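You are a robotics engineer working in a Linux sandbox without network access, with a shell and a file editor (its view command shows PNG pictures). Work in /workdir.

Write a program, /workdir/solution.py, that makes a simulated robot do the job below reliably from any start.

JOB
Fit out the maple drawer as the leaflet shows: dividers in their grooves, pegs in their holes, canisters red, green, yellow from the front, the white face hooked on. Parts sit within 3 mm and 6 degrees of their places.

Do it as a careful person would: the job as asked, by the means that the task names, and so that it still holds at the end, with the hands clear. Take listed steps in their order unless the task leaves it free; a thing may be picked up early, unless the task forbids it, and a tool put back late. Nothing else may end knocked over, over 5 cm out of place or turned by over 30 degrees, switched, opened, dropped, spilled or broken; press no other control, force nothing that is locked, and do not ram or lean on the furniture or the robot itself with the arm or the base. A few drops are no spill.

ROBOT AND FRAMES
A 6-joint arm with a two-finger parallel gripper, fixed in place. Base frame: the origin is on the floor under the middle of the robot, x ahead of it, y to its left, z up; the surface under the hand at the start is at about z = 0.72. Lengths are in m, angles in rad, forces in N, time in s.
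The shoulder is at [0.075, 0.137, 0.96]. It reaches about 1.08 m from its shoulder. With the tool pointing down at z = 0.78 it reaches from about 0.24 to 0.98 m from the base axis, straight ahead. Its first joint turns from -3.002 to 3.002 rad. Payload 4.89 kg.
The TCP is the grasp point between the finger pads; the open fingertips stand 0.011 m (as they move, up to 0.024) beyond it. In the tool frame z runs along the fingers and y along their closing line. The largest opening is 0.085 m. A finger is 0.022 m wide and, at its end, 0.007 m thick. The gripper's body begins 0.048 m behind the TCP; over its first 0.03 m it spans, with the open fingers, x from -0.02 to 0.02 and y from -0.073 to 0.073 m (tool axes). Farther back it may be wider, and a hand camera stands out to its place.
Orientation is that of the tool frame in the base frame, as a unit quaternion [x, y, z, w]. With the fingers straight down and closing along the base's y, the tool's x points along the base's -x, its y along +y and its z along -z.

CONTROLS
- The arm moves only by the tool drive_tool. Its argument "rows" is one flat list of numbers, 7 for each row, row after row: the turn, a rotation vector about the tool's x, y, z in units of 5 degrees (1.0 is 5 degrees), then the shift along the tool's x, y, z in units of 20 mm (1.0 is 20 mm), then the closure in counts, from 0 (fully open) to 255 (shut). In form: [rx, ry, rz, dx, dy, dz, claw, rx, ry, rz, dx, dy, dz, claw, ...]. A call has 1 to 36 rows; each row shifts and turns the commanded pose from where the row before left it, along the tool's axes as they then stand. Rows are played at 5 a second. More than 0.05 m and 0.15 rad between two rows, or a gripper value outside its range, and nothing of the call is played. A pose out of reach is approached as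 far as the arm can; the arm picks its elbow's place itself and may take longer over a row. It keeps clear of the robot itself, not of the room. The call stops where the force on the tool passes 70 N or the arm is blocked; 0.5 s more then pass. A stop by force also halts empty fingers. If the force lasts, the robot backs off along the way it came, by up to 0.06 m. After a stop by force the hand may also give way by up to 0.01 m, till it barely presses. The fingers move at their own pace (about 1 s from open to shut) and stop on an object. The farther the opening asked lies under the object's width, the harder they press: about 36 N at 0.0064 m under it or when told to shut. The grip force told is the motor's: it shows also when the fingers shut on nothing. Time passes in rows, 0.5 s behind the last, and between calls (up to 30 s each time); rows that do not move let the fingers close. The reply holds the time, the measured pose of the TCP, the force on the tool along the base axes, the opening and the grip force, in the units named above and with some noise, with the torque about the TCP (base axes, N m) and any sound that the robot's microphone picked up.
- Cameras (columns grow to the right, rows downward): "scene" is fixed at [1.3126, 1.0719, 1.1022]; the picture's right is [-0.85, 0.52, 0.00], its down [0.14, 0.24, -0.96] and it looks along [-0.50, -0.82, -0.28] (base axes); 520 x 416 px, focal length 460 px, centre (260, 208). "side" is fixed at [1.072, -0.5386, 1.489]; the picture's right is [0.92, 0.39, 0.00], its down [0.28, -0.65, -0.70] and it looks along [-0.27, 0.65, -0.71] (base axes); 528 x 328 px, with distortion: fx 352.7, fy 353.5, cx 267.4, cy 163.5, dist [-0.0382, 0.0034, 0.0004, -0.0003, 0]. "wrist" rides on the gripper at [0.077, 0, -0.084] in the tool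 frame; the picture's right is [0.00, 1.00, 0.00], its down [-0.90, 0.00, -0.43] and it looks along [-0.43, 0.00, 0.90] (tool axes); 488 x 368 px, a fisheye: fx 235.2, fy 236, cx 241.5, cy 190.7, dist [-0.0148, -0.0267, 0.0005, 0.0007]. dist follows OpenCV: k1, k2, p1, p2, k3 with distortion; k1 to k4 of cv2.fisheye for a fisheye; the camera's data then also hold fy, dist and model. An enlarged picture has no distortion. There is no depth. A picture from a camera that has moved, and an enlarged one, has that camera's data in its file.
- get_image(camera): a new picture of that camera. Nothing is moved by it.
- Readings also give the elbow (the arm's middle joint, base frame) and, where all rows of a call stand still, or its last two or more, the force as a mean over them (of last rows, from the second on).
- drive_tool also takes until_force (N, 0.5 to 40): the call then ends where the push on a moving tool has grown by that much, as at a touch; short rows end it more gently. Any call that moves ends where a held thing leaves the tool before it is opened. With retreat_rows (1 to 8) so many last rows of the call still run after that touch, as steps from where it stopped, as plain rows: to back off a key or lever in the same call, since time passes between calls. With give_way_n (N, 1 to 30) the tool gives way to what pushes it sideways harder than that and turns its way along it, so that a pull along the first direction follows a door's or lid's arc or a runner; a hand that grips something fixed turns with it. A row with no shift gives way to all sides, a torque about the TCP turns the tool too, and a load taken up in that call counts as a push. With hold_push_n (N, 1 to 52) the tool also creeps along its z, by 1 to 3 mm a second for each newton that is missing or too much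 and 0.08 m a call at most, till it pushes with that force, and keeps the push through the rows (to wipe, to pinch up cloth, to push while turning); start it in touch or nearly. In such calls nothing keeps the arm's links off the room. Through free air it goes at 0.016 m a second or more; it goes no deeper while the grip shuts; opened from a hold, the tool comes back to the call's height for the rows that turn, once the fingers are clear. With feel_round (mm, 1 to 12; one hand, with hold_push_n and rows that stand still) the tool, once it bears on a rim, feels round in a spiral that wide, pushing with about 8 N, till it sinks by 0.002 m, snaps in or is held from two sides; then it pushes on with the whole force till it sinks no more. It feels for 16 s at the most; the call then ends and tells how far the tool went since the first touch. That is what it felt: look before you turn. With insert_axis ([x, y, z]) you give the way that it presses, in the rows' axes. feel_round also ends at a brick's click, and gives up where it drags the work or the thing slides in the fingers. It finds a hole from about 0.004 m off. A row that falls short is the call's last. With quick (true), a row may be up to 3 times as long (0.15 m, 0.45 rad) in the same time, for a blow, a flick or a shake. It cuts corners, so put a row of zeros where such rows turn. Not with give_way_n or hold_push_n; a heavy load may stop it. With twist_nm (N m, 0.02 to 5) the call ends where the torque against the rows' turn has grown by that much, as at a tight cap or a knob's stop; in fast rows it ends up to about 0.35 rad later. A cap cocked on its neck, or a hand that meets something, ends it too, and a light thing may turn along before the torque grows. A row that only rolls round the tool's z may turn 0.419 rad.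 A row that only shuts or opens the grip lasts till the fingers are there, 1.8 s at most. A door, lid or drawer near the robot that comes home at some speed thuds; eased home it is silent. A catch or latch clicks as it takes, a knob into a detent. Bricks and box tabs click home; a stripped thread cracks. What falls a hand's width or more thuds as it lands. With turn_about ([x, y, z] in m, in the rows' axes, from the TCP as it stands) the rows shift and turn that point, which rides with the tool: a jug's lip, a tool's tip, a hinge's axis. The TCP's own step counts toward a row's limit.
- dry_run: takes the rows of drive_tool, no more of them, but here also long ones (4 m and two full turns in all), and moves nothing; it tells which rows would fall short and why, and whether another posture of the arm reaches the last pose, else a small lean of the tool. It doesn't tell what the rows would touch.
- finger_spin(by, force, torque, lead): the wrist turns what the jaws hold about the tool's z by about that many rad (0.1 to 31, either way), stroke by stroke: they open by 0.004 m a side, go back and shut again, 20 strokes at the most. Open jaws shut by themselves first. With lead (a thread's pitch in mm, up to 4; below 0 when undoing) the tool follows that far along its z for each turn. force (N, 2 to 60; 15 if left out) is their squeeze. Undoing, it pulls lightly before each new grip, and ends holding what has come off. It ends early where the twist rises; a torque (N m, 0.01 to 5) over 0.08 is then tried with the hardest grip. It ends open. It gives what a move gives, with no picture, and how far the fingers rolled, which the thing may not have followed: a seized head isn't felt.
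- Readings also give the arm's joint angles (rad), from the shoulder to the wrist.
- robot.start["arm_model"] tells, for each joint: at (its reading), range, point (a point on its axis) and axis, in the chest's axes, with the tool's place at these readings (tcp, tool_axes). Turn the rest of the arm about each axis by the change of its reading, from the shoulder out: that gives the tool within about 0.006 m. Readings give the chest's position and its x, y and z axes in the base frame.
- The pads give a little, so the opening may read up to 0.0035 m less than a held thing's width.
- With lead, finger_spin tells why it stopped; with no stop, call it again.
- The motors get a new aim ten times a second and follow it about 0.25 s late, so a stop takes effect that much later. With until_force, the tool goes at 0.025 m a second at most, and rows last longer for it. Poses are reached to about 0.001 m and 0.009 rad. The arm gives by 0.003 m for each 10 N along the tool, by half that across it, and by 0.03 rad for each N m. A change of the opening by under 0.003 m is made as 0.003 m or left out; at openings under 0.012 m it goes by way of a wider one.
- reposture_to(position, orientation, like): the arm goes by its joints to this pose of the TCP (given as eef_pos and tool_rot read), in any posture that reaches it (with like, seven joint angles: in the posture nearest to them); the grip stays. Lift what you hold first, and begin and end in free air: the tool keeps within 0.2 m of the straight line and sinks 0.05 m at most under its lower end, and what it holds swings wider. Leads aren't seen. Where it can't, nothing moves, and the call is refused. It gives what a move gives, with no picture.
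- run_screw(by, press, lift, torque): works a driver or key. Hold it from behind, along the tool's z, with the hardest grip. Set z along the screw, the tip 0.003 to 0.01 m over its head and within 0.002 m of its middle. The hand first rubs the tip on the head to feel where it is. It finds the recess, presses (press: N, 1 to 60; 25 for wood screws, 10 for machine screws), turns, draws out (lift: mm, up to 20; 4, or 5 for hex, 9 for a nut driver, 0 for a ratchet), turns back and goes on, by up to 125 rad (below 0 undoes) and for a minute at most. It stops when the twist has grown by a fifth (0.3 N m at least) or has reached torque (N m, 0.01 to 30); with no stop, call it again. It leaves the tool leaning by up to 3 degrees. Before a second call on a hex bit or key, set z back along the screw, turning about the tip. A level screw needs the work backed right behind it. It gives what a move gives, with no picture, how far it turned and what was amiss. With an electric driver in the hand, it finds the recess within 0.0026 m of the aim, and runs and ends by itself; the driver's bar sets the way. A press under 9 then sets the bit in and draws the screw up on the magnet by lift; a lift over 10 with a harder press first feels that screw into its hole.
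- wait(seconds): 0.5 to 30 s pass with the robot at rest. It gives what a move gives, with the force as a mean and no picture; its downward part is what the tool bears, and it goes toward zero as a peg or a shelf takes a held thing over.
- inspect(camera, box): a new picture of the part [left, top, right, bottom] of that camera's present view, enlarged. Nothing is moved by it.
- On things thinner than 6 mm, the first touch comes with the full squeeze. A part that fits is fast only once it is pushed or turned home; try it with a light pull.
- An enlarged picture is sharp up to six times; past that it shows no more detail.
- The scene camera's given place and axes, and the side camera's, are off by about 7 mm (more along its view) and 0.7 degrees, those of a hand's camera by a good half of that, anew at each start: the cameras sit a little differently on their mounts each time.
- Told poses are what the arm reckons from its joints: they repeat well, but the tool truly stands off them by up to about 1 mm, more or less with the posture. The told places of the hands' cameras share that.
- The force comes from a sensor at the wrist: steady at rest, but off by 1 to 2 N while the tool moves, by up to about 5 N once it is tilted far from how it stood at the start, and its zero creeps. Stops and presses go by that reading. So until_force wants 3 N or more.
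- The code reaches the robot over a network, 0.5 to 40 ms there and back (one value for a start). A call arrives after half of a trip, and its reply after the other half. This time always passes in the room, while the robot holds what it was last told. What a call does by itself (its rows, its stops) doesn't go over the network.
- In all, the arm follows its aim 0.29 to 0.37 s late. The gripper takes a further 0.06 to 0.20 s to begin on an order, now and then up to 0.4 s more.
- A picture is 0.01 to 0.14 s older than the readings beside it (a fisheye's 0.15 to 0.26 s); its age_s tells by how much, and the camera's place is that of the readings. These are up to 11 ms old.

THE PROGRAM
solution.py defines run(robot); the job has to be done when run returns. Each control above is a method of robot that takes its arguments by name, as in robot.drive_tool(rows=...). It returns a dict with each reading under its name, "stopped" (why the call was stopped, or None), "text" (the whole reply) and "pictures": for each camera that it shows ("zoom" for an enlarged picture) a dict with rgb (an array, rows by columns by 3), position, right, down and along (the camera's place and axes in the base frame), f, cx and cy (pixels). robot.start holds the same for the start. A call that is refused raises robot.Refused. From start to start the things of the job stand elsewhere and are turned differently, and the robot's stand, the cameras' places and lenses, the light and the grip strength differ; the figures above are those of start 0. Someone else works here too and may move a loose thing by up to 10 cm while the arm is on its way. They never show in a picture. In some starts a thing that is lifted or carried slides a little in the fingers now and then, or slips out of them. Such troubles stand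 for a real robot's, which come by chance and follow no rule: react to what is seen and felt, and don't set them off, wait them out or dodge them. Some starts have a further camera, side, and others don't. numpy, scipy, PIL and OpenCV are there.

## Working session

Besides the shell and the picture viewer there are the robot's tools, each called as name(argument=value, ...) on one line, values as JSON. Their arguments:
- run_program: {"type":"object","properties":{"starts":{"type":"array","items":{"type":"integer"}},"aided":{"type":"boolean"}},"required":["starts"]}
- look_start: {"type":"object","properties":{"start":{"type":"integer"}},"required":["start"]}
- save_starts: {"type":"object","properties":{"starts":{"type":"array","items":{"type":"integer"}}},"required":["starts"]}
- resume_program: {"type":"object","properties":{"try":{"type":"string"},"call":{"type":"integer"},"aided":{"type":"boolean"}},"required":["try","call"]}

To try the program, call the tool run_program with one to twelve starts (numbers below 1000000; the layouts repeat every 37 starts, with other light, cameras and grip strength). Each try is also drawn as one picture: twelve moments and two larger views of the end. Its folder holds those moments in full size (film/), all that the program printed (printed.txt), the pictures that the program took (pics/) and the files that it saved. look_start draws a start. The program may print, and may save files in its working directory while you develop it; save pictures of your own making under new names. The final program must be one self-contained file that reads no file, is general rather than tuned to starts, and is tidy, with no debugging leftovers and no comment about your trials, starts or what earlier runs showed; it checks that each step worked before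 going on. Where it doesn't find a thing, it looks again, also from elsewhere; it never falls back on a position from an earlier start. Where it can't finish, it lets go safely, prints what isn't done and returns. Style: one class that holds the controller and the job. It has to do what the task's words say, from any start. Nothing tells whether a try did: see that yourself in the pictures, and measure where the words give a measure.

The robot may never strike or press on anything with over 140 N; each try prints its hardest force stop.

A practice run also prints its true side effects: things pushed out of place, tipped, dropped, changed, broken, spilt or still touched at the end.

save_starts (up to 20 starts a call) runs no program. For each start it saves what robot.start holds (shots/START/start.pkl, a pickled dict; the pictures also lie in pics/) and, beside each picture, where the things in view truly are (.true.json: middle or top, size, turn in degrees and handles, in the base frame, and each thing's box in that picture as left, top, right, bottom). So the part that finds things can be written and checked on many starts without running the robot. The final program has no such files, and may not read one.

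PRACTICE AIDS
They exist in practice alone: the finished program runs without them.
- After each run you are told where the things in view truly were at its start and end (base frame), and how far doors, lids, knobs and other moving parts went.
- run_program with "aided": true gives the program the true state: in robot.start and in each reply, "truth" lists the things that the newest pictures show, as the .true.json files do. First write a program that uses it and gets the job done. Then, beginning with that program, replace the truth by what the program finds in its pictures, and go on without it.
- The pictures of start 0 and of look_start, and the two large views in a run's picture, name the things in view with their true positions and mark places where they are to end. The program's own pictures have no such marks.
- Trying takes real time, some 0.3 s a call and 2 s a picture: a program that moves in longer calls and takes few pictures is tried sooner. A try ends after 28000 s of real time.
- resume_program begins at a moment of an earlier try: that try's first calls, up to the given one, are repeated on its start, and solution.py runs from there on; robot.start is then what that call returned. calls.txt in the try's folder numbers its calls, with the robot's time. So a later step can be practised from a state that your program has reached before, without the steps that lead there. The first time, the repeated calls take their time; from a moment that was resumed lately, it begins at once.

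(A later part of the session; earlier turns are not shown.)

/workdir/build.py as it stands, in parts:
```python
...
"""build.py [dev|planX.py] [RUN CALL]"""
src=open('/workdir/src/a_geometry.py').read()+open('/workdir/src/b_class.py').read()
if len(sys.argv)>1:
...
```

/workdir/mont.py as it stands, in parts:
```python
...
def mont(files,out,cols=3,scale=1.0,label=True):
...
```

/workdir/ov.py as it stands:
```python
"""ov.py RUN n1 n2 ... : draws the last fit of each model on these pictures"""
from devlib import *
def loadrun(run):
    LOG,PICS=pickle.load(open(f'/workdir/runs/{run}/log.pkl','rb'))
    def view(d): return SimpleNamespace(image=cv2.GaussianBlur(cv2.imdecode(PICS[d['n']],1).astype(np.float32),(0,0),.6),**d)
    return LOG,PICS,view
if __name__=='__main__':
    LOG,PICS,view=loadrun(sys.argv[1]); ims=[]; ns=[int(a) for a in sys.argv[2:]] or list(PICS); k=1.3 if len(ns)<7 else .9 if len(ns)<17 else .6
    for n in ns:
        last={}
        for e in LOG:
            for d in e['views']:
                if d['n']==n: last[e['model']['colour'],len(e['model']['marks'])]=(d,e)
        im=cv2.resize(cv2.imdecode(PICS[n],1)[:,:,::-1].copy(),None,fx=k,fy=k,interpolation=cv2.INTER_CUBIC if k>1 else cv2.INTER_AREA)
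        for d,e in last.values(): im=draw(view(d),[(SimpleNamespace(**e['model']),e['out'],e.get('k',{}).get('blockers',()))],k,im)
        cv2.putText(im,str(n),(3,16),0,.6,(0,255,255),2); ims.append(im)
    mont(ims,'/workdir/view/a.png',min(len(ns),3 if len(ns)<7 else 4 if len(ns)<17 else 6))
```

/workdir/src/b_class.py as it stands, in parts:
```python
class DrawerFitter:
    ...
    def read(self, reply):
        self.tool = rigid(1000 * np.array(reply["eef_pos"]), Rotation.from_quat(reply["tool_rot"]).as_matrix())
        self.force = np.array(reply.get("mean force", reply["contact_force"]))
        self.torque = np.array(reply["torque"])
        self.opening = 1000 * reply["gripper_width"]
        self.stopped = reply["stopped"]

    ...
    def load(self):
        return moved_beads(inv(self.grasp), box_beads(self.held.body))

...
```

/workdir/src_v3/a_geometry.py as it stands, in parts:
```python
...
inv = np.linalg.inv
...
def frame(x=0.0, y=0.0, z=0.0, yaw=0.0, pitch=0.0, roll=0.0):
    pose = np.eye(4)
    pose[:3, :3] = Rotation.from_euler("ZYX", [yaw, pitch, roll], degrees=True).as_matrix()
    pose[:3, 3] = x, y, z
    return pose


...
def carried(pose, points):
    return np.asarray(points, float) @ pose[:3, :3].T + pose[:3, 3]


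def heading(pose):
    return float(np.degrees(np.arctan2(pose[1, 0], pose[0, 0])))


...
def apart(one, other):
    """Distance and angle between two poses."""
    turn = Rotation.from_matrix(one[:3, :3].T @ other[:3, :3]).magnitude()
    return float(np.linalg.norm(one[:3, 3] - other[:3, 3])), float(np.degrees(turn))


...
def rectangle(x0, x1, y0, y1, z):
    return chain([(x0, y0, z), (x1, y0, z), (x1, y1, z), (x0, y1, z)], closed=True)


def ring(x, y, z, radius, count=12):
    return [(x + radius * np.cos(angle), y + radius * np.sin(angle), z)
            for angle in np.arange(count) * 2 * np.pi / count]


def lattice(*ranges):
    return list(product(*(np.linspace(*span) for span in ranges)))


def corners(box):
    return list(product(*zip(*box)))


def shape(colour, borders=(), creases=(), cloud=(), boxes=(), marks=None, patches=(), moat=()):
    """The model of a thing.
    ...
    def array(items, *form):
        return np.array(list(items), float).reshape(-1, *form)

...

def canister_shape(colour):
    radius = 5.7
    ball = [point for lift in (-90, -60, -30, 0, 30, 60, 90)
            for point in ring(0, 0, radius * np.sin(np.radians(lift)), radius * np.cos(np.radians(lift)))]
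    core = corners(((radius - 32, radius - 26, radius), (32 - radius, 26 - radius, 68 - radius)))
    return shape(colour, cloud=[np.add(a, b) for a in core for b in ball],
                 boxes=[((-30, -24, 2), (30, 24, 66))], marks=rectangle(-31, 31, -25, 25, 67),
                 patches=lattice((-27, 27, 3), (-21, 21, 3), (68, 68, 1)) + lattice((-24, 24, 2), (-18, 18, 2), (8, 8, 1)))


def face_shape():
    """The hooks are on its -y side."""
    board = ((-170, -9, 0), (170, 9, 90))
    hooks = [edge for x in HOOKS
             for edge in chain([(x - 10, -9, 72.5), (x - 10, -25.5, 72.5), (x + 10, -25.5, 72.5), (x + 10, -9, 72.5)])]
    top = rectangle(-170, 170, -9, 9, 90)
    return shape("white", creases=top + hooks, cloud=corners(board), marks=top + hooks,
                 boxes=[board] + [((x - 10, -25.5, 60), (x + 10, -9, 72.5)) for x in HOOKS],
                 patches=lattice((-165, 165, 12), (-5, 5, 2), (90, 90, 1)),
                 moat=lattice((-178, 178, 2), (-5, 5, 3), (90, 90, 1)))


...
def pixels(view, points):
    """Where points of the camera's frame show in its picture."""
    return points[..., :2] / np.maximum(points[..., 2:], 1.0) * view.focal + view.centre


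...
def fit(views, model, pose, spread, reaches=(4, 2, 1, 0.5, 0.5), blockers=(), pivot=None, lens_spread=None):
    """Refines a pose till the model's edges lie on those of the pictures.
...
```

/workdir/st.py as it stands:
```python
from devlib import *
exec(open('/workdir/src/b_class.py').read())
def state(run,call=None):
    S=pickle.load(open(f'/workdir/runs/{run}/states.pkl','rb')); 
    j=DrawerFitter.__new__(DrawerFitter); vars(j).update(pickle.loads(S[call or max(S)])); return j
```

View /workdir/view/a.png

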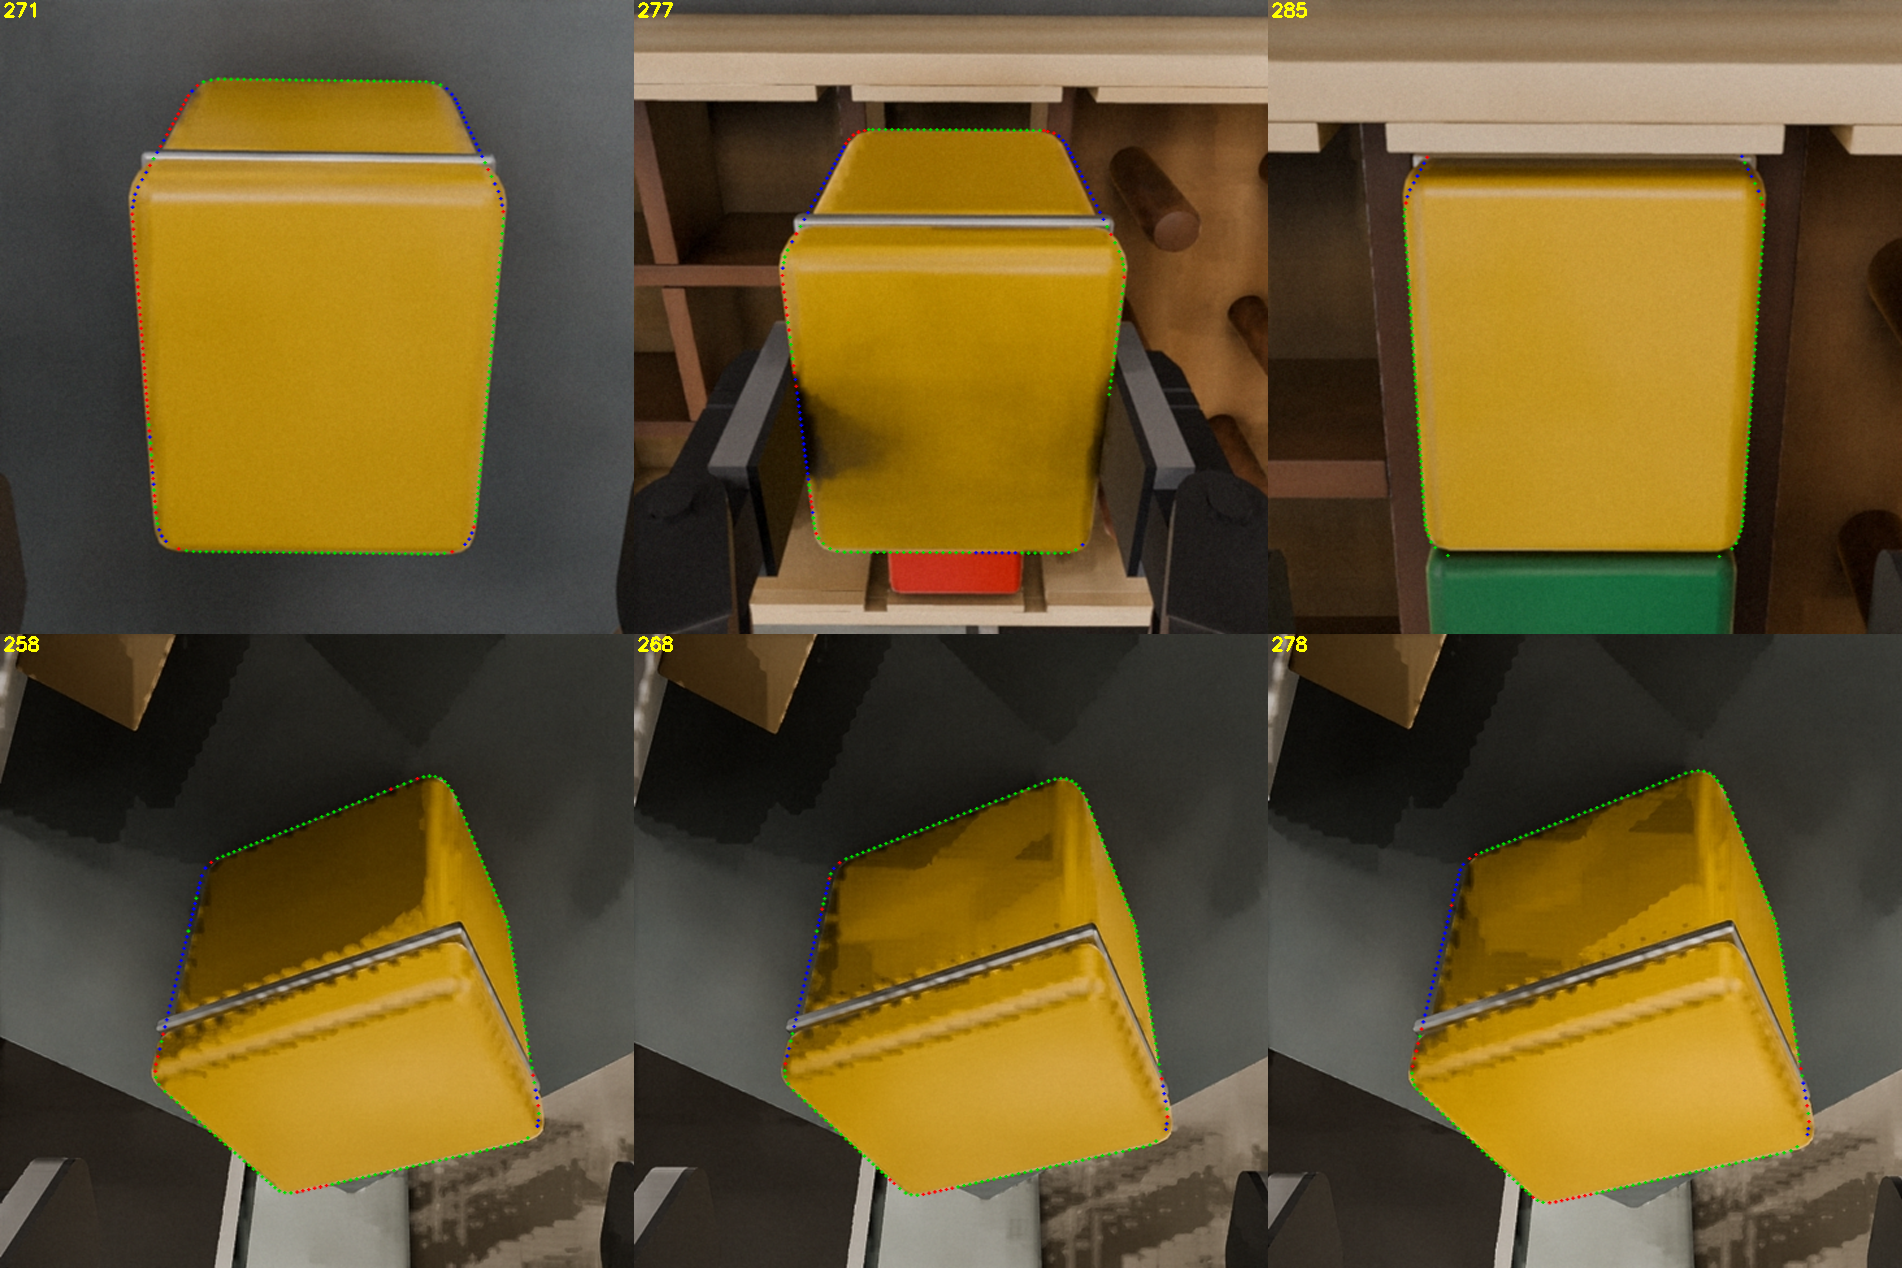

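```bash
cd /workdir && cat > t13.py <<'EOF'
from st import *
from ov import loadrun
import glob
from scipy.optimize import minimize
data=[]
for d in sorted(glob.glob('runs/02[01]_*')):
    LOG,PICS,view=loadrun(d[5:]); last={}
    for e in LOG:
        if e['kind']=='fit' and e['model']['colour'] in('red','green','yellow') and e['quality']>.5 and abs(e['out'][2,3]-720)<3 and len(e['views'])==1:
            dist=np.linalg.norm(e['views'][0]['camera'][:3,3]-e['out'][:3,3])
            if dist<330: last[e['views'][0]['n'],e['model']['colour']]=e
    for e in last.values(): data.append((view(e['views'][0]),e['model']['colour'],e['out']))
print(len(data))
def rounded(a,b,z0,z1,r):
    ball=[point for lift in (-90,-60,-30,0,30,60,90) for point in ring(0,0,r*np.sin(np.radians(lift)),r*np.cos(np.radians(lift)))]
    return [np.add(p,q) for p in corners(((r-a,r-b,z0+r),(a-r,b-r,z1-r))) for q in ball]
def model(c,p):
    a1,b1,r1,a2,b2,r2=p
    return shape(c,cloud=rounded(a1,b1,54,68,r1)+rounded(a2,b2,0,56,r2),boxes=[((-30,-24,2),(30,24,66))])
def score(p):
    M={c:model(c,p) for c in('red','green','yellow')}; q=[]
    for v,c,P in data[::2]:
        P=frame(P[0,3],P[1,3],719.7,heading(P))
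        r=fit([v],M[c],P,(3,3,.001,.001,.001,3),reaches=(1.5,.7,.5)); h=r.hits[0]
        q.append((h.trust*np.exp(-(h.offsets/h.scale/.3)**2)).sum()/len(h.trust))
    return np.mean(q)
p=np.array([32,26,5.7,32,26,5.7]); best=score(p); print(best)
for step in (.8,.4,.4,.2):
    for k in range(6):
        for s in (1,-1):
            while True:
                q=p.copy(); q[k]+=s*step*(1.5 if k in(2,5) else 1); sc=score(q)
                if sc>best: best,p=sc,q
                else: break
    print(step,p,best,flush=True)
EOF
time python3 t13.py; python3 -c "
import json; print([t for t in json.load(open('shots/0/pics/000_scene.true.json')) if 'canister' in t['name']] if isinstance(json.load(open('shots/0/pics/000_scene.true.json')),list) else '')" | cut -c1-400
```

```text
66
0.5425258434077534
0.8 [32.  26.   4.5 27.2 26.   6.9] 0.6567419637799581
0.4 [32.4 26.   3.9 27.2 26.   6.9] 0.6600423667176556
0.4 [32.  26.   3.9 26.8 26.   6.9] 0.7114978454229477
0.2 [32.  26.   3.9 26.6 25.8  6.6] 0.7152266454555966

real	0m14.193s
user	0m13.965s
sys	0m0.367s
```

```bash
cd /workdir && cat > t14.py <<'EOF'
exec(open('t13.py').read().split('def score')[0])
ims=[]
sel=[d for d in data if d[0].camera[2,2]>-.8][:2]+data[1:30:8]
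for v,c,P in sel[:6]:
    P=frame(P[0,3],P[1,3],719.7,heading(P)); k=1.3
    im=cv2.resize(np.clip(v.image,0,255).astype(np.uint8)[:,:,::-1].copy(),None,fx=k,fy=k,interpolation=cv2.INTER_CUBIC)
    for z,col in ((0,(255,0,255)),(54,(255,255,0)),(68,(255,255,255))):
        for a,b in pixels(v,carried(inv(v.camera)@P,np.array(rectangle(-32,32,-26,26,z)))): cv2.line(im,tuple(int(z) for z in (a+.5)*k),tuple(int(z) for z in (b+.5)*k),col,1,cv2.LINE_AA)
    ims.append(im)
mont(ims,'view/a.png',3)
EOF
python3 t14.py
```

```text
66
```

View /workdir/view/a.png

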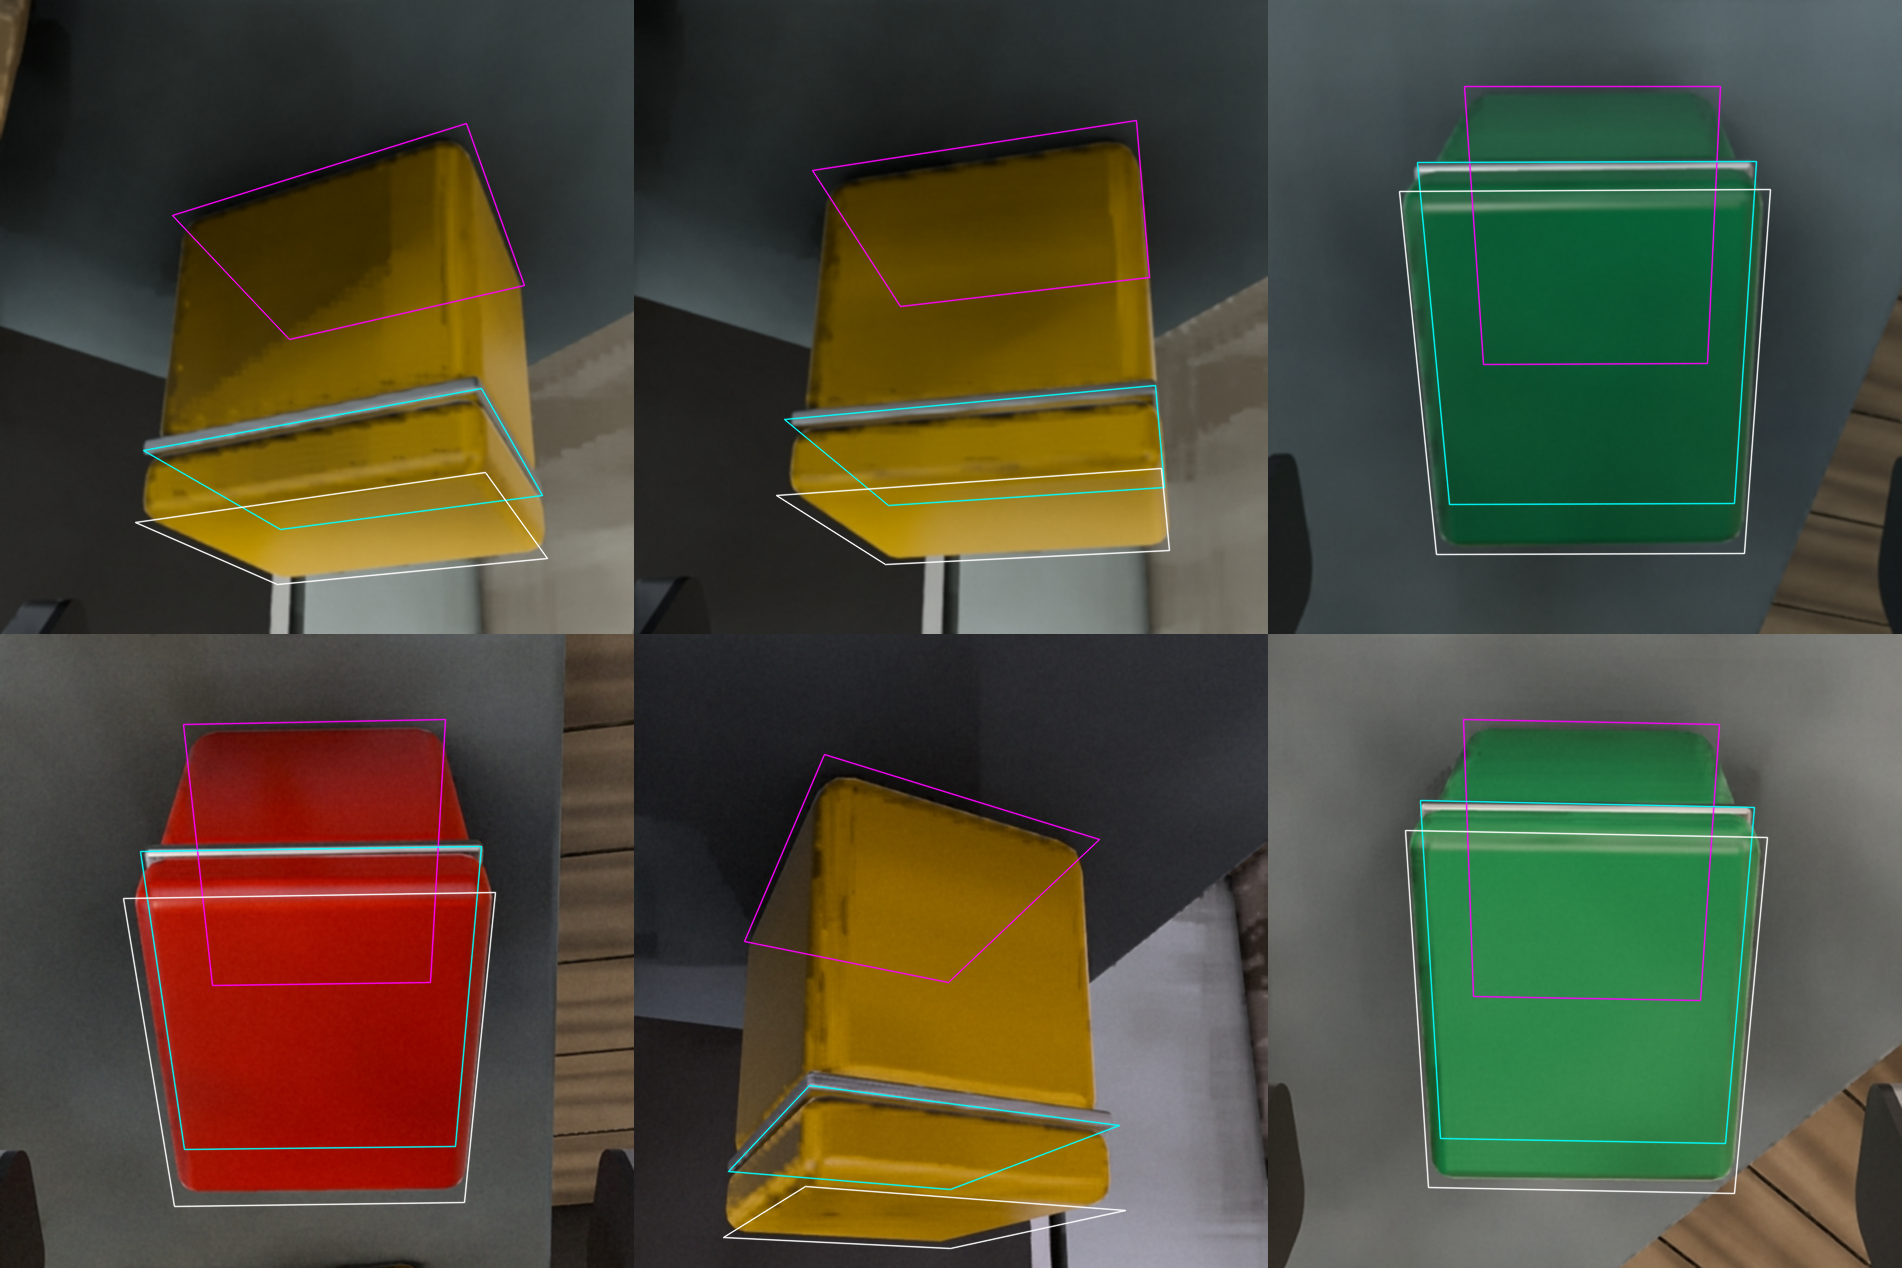

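```bash
cd /workdir && cat > t14.py <<'EOF'
exec(open('t13.py').read().split('p=np.array')[0])
for r1 in (3.2,3.6,4,4.4,5):
    print(r1,[round(score([32,26,r1,32-d,26-d,r2]),3) for d in (0,.6) for r2 in (4,5,6,7)])
EOF
python3 t14.py
cat > t15.py <<'EOF'
exec(open('t13.py').read().split('data=[]')[0]); exec('def rounded'+open('t13.py').read().split('def rounded')[1].split('def score')[0])
S=[];I=[]
for d in sorted(glob.glob('runs/02[01]_*')):
    LOG,PICS,view=loadrun(d[5:])
    for e in LOG:
        if e['kind']=='fit' and e['model']['colour'] in('red','green','yellow'):
            if e['spread'][2]==4: S.append((view(e['views'][0]),e))
            if e['spread'][0]==1.5: I.append((view(e['views'][0]),e))
for p in ([32,26,5.7,32,26,5.7],[32,26,4,32,26,6],[32,26,4,32,26,5],[32,26,4,32,26,4],[32,26,4,31.4,25.4,5]):
  for L in (S,I):
    out=[]
    for v,e in L:
        r=fit([v],model(e['model']['colour'],p),e['pose'],e['spread'],**e['k']); D=inv(e['pose'])@r.pose
        s=np.sign((inv(e['pose'])@v.camera)[0,3])*-1
        out.append([D[0,3]*s,carried(D,(0,0,60))[0]*s,D[2,3],np.degrees(np.arcsin(D[0,2]))*s,r.quality])
    print(p,len(L),np.median(out,0),np.std(out,0))
EOF
python3 t15.py
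```

```text
66
3.2 [np.float64(0.467), np.float64(0.458), np.float64(0.477), np.float64(0.511), np.float64(0.493), np.float64(0.526), np.float64(0.578), np.float64(0.562)]
3.6 [np.float64(0.513), np.float64(0.511), np.float64(0.538), np.float64(0.588), np.float64(0.549), np.float64(0.602), np.float64(0.645), np.float64(0.614)]
4 [np.float64(0.528), np.float64(0.54), np.float64(0.575), np.float64(0.624), np.float64(0.584), np.float64(0.646), np.float64(0.662), np.float64(0.63)]
4.4 [np.float64(0.517), np.float64(0.541), np.float64(0.581), np.float64(0.599), np.float64(0.588), np.float64(0.616), np.float64(0.621), np.float64(0.586)]
5 [np.float64(0.524), np.float64(0.562), np.float64(0.571), np.float64(0.562), np.float64(0.577), np.float64(0.58), np.float64(0.56), np.float64(0.526)]
[32, 26, 5.7, 32, 26, 5.7] 38 [ 0.08 -1.43  0.4  -1.36  0.6 ] [0.57 0.79 0.71 0.7  0.08]
[32, 26, 5.7, 32, 26, 5.7] 38 [ 0.61  0.59  2.08 -0.    0.69] [0.67 0.67 0.35 0.01 0.11]
[32, 26, 4, 32, 26, 6] 38 [ 0.35 -0.29 -1.06 -0.62  0.67] [0.58 0.62 0.62 0.46 0.08]
[32, 26, 4, 32, 26, 6] 38 [0.9  0.91 0.64 0.   0.74] [0.67 0.67 0.4  0.02 0.09]
[32, 26, 4, 32, 26, 5] 38 [ 0.81 -0.24 -1.2  -0.92  0.61] [0.65 0.74 0.67 0.53 0.08]
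[32, 26, 4, 32, 26, 5] 38 [0.9  0.91 0.68 0.   0.73] [0.67 0.67 0.29 0.01 0.09]
[32, 26, 4, 32, 26, 4] 38 [ 1.16 -0.25 -1.31 -1.23  0.6 ] [0.67 0.87 0.63 0.54 0.08]
[32, 26, 4, 32, 26, 4] 38 [0.81 0.81 0.69 0.   0.73] [0.74 0.74 0.33 0.01 0.1 ]
[32, 26, 4, 31.4, 25.4, 5] 38 [-0.05 -0.26 -0.83 -0.21  0.69] [0.59 0.64 0.64 0.46 0.06]
[32, 26, 4, 31.4, 25.4, 5] 38 [ 0.88  0.85  0.63 -0.01  0.81] [0.61 0.61 0.3  0.02 0.09]
```

```bash
cd /workdir && python3 - <<'EOF'
p='src/a_geometry.py'; s=open(p).read()
a=s.index('def canister_shape'); b=s.index('def face_shape')
s=s[:a]+'''def rounded(box, radius):
    """Points that span a box with rounded edges."""
    ball = [point for lift in np.radians((-90, -60, -30, 0, 30, 60, 90))
            for point in ring(0, 0, radius * np.sin(lift), radius * np.cos(lift))]
    return [np.add(corner, point) for corner in corners(np.add(box, [[radius], [-radius]])) for point in ball]


def canister_shape(colour):
    lid, tin = ((-32, -26, 54), (32, 26, 68)), ((-31.4, -25.4, 0), (31.4, 25.4, 56))
    return shape(colour, cloud=rounded(lid, 4) + rounded(tin, 5.5),
                 boxes=[((-30, -24, 2), (30, 24, 66))], marks=rectangle(-31, 31, -25, 25, 67),
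                 patches=lattice((-27, 27, 3), (-21, 21, 3), (68, 68, 1)) + lattice((-24, 24, 2), (-18, 18, 2), (8, 8, 1)))


'''+s[b:]
open(p,'w').write(s)
EOF
cat > t16.py <<'EOF'
from st import *
from ov import loadrun
ims=[]
for run in sys.argv[1:]:
    LOG,PICS,view=loadrun(run)
    for n in sorted(PICS)[-4:]: ims.append(cv2.imdecode(PICS[n],1)[:,:,::-1].copy())
mont(ims,'view/a.png',4)
EOF
python3 t16.py 021_start22 021_start25 020_start14
```

```text
(no output)
```

View /workdir/view/a.png

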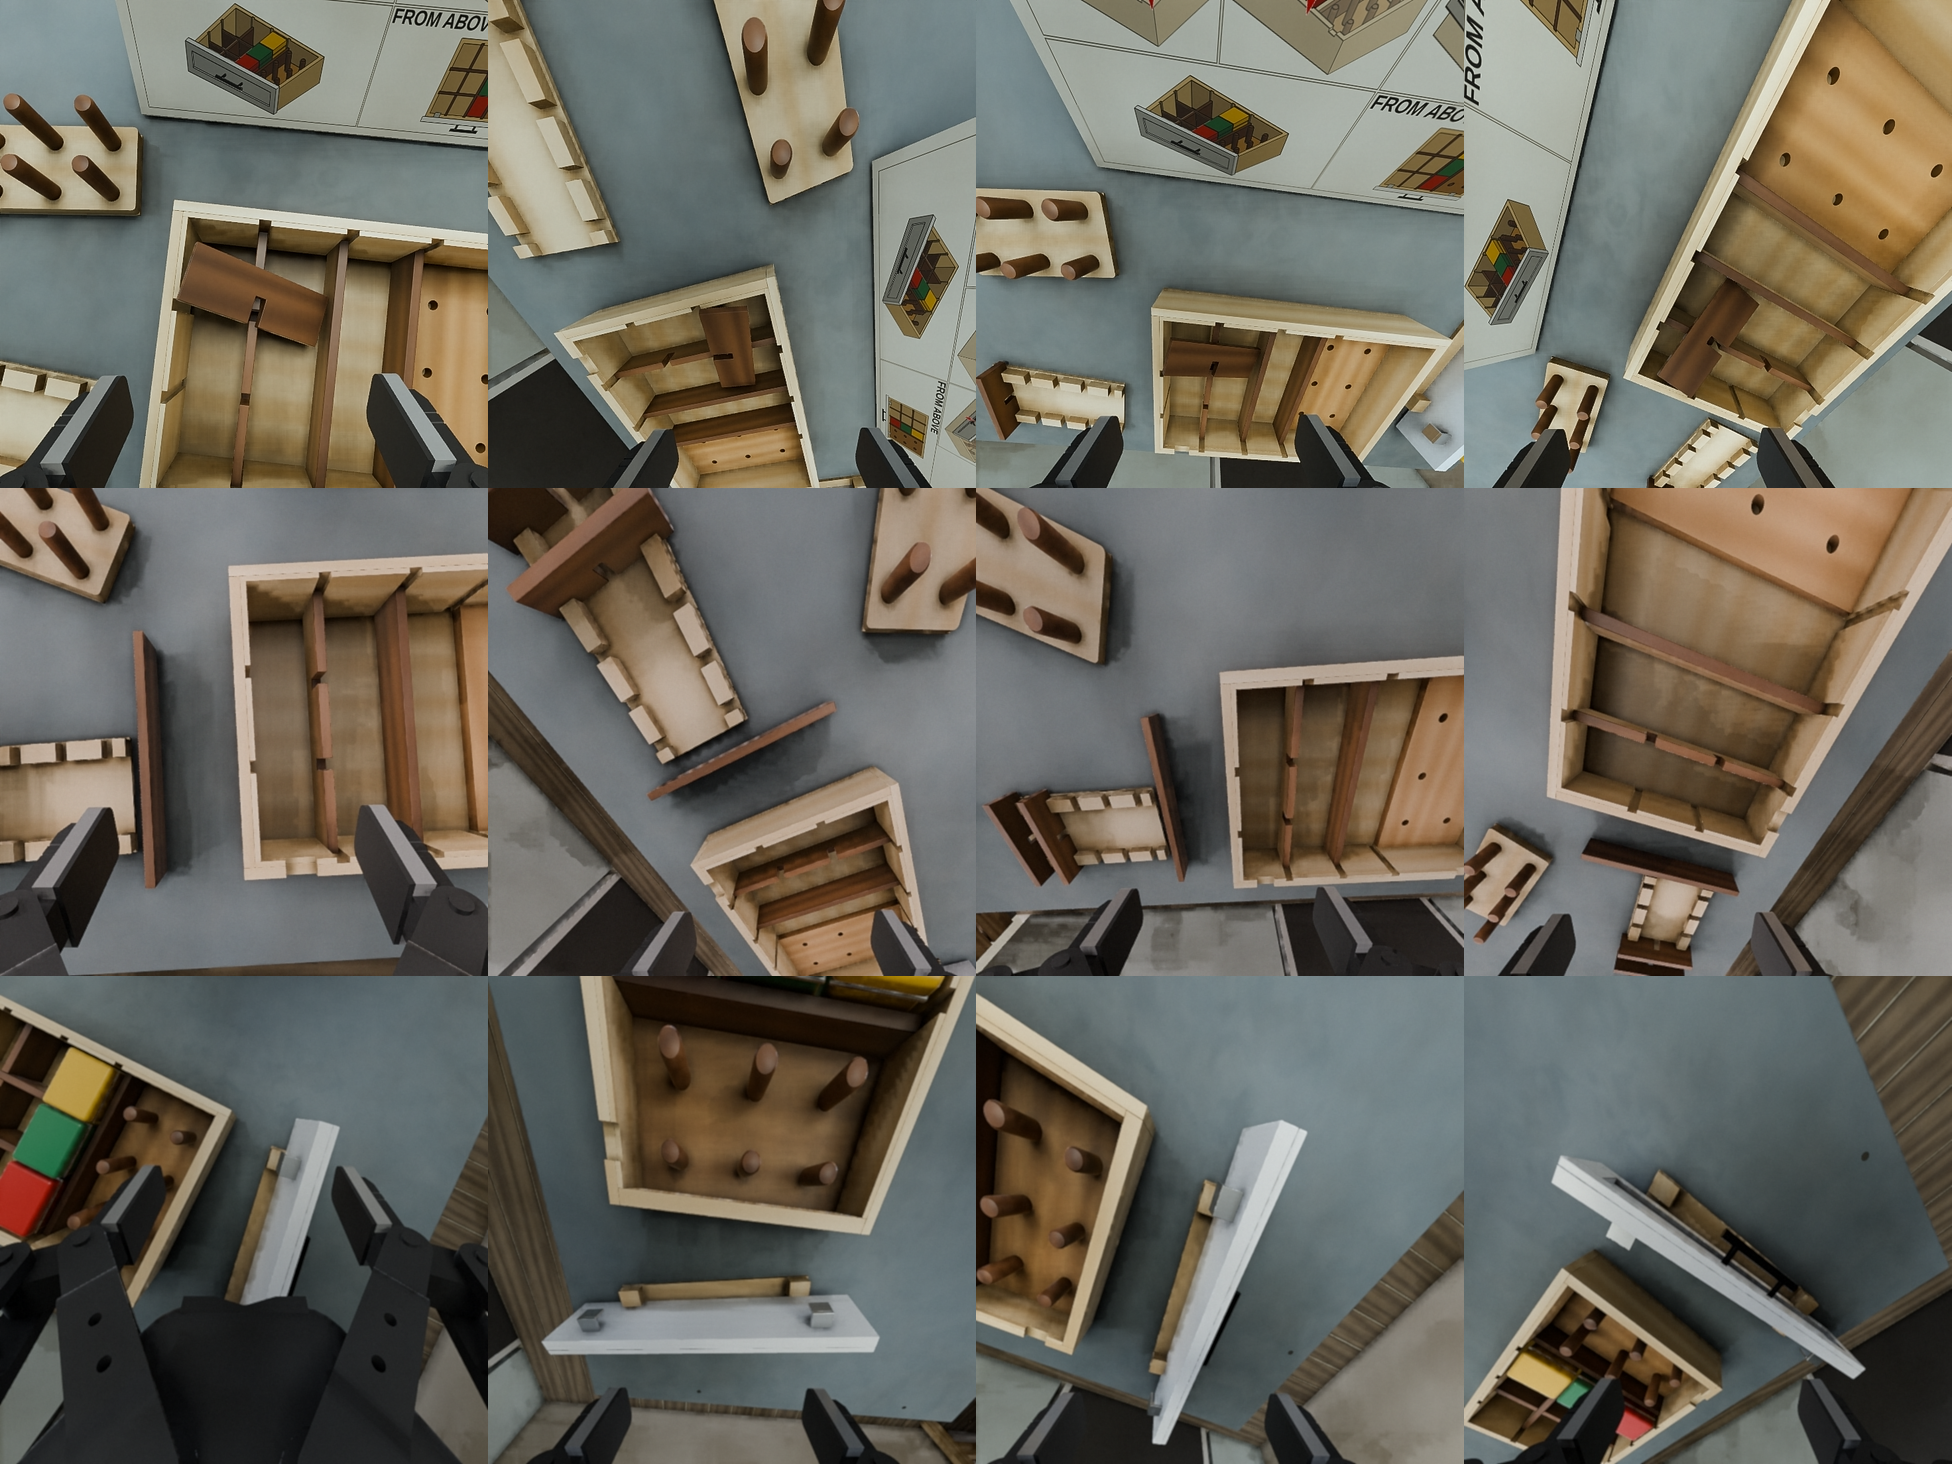

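```bash
cd /workdir && cat > t17.py <<'EOF'
from st import *
from ov import loadrun
import glob
old=likeness
def mk(k):
    def new(colour,rgb):
        if colour!='walnut': return old(colour,rgb)
        r,g,b=np.moveaxis(np.log(rgb+4.0),-1,0); return (r-g-k*(g-b))/2
    return new
E={}
for d in sorted(glob.glob('runs/02[01]_*'))[::2]:
    LOG,PICS,view=loadrun(d[5:])
    for e in LOG:
        if e['kind']=='fit' and e['model']['colour']=='walnut' and len(e['k'].get('reaches',()))==4:
            E.setdefault((len(e['model']['cloud'])>8,tuple(e['spread'][:3])),[]).append((view(e['views'][0]),e))
for key,L in E.items():
    for k in (None,.25,.4,.5):
        likeness=old if k is None else mk(k); q=[]; d=[]
        for v,e in L:
            r=fit([v],SimpleNamespace(**e['model']),e['pose'],e['spread'],**e['k']); q.append(r.quality); d.append(apart(r.pose,e['out'])[0])
        print(key,k,len(L),'q',np.percentile(q,[0,5,25,50]),'d',np.percentile(d,[50,95,100]))
EOF
python3 t17.py
```

```text
(False, (5, 5, 0.2)) None 110 q [0.7  0.74 0.81 0.86] d [0. 0. 0.]
(False, (5, 5, 0.2)) 0.25 110 q [0.7  0.74 0.81 0.86] d [0. 0. 0.]
(False, (5, 5, 0.2)) 0.4 110 q [0.7  0.74 0.81 0.86] d [0. 0. 0.]
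(False, (5, 5, 0.2)) 0.5 110 q [0.7  0.74 0.81 0.86] d [0. 0. 0.]
(False, (3, 0.5, 0.02)) None 55 q [0.57 0.65 0.73 0.82] d [0. 0. 0.]
(False, (3, 0.5, 0.02)) 0.25 55 q [0.57 0.65 0.73 0.82] d [0. 0. 0.]
(False, (3, 0.5, 0.02)) 0.4 55 q [0.57 0.65 0.73 0.82] d [0. 0. 0.]
(False, (3, 0.5, 0.02)) 0.5 55 q [0.57 0.65 0.73 0.82] d [0. 0. 0.]
(False, (1.5, 1.5, 0.3)) None 56 q [0.24 0.29 0.49 0.58] d [0. 0. 0.]
(False, (1.5, 1.5, 0.3)) 0.25 56 q [0.24 0.29 0.49 0.58] d [0. 0. 0.]
(False, (1.5, 1.5, 0.3)) 0.4 56 q [0.24 0.29 0.49 0.58] d [0. 0. 0.]
(False, (1.5, 1.5, 0.3)) 0.5 56 q [0.24 0.29 0.49 0.58] d [0. 0. 0.]
(True, (5, 5, 0.2)) None 96 q [0.03 0.9  0.95 0.97] d [0. 0. 0.]
(True, (5, 5, 0.2)) 0.25 96 q [0.03 0.9  0.95 0.97] d [0. 0. 0.]
(True, (5, 5, 0.2)) 0.4 96 q [0.03 0.9  0.95 0.97] d [0. 0. 0.]
(True, (5, 5, 0.2)) 0.5 96 q [0.03 0.9  0.95 0.97] d [0. 0. 0.]
(True, (0.7, 0.3, 4)) None 88 q [0.31 0.43 0.53 0.65] d [0. 0. 0.]
(True, (0.7, 0.3, 4)) 0.25 88 q [0.31 0.43 0.53 0.65] d [0. 0. 0.]
(True, (0.7, 0.3, 4)) 0.4 88 q [0.31 0.43 0.53 0.65] d [0. 0. 0.]
(True, (0.7, 0.3, 4)) 0.5 88 q [0.31 0.43 0.53 0.65] d [0. 0. 0.]
(True, (1.5, 1.5, 0.3)) None 44 q [0.41 0.49 0.56 0.66] d [0. 0. 0.]
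(True, (1.5, 1.5, 0.3)) 0.25 44 q [0.41 0.49 0.56 0.66] d [0. 0. 0.]
(True, (1.5, 1.5, 0.3)) 0.4 44 q [0.41 0.49 0.56 0.66] d [0. 0. 0.]
(True, (1.5, 1.5, 0.3)) 0.5 44 q [0.41 0.49 0.56 0.66] d [0. 0. 0.]
```

```bash
cd /workdir && sed -i 's/^old=likeness/import devlib; old=likeness/; s/likeness=old if k is None/devlib.likeness=old if k is None/' t17.py && python3 t17.py
```

```text
(False, (5, 5, 0.2)) None 110 q [0.7  0.74 0.81 0.86] d [0. 0. 0.]
(False, (5, 5, 0.2)) 0.25 110 q [0.75 0.79 0.83 0.89] d [0.   0.05 0.08]
(False, (5, 5, 0.2)) 0.4 110 q [0.76 0.78 0.84 0.89] d [0.01 0.06 0.09]
(False, (5, 5, 0.2)) 0.5 110 q [0.76 0.78 0.84 0.89] d [0.01 0.07 0.4 ]
(False, (3, 0.5, 0.02)) None 55 q [0.57 0.65 0.73 0.82] d [0. 0. 0.]
(False, (3, 0.5, 0.02)) 0.25 55 q [0.63 0.66 0.76 0.83] d [0.01 0.07 0.35]
(False, (3, 0.5, 0.02)) 0.4 55 q [0.63 0.66 0.77 0.83] d [0.01 0.16 0.34]
(False, (3, 0.5, 0.02)) 0.5 55 q [0.63 0.66 0.78 0.83] d [0.01 0.33 0.4 ]
(False, (1.5, 1.5, 0.3)) None 56 q [0.24 0.29 0.49 0.58] d [0. 0. 0.]
(False, (1.5, 1.5, 0.3)) 0.25 56 q [0.36 0.44 0.6  0.7 ] d [0.02 0.64 3.24]
(False, (1.5, 1.5, 0.3)) 0.4 56 q [0.47 0.52 0.71 0.77] d [0.04 0.6  3.24]
(False, (1.5, 1.5, 0.3)) 0.5 56 q [0.52 0.55 0.74 0.8 ] d [0.04 0.61 3.24]
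(True, (5, 5, 0.2)) None 96 q [0.03 0.9  0.95 0.97] d [0. 0. 0.]
(True, (5, 5, 0.2)) 0.25 96 q [0.02 0.91 0.95 0.98] d [0.   0.03 0.28]
(True, (5, 5, 0.2)) 0.4 96 q [0.02 0.92 0.97 0.98] d [0.01 0.04 0.27]
(True, (5, 5, 0.2)) 0.5 96 q [0.02 0.9  0.96 0.97] d [0.01 0.05 0.26]
(True, (0.7, 0.3, 4)) None 88 q [0.31 0.43 0.53 0.65] d [0. 0. 0.]
(True, (0.7, 0.3, 4)) 0.25 88 q [0.29 0.41 0.58 0.67] d [0.04 0.17 0.51]
(True, (0.7, 0.3, 4)) 0.4 88 q [0.38 0.43 0.54 0.68] d [0.09 0.65 1.01]
(True, (0.7, 0.3, 4)) 0.5 88 q [0.39 0.44 0.54 0.68] d [0.12 0.74 1.66]
(True, (1.5, 1.5, 0.3)) None 44 q [0.41 0.49 0.56 0.66] d [0. 0. 0.]
(True, (1.5, 1.5, 0.3)) 0.25 44 q [0.37 0.42 0.56 0.61] d [0.07 0.67 0.74]
(True, (1.5, 1.5, 0.3)) 0.4 44 q [0.39 0.44 0.49 0.56] d [0.16 0.53 0.77]
(True, (1.5, 1.5, 0.3)) 0.5 44 q [0.41 0.45 0.49 0.55] d [0.21 0.46 0.83]
```

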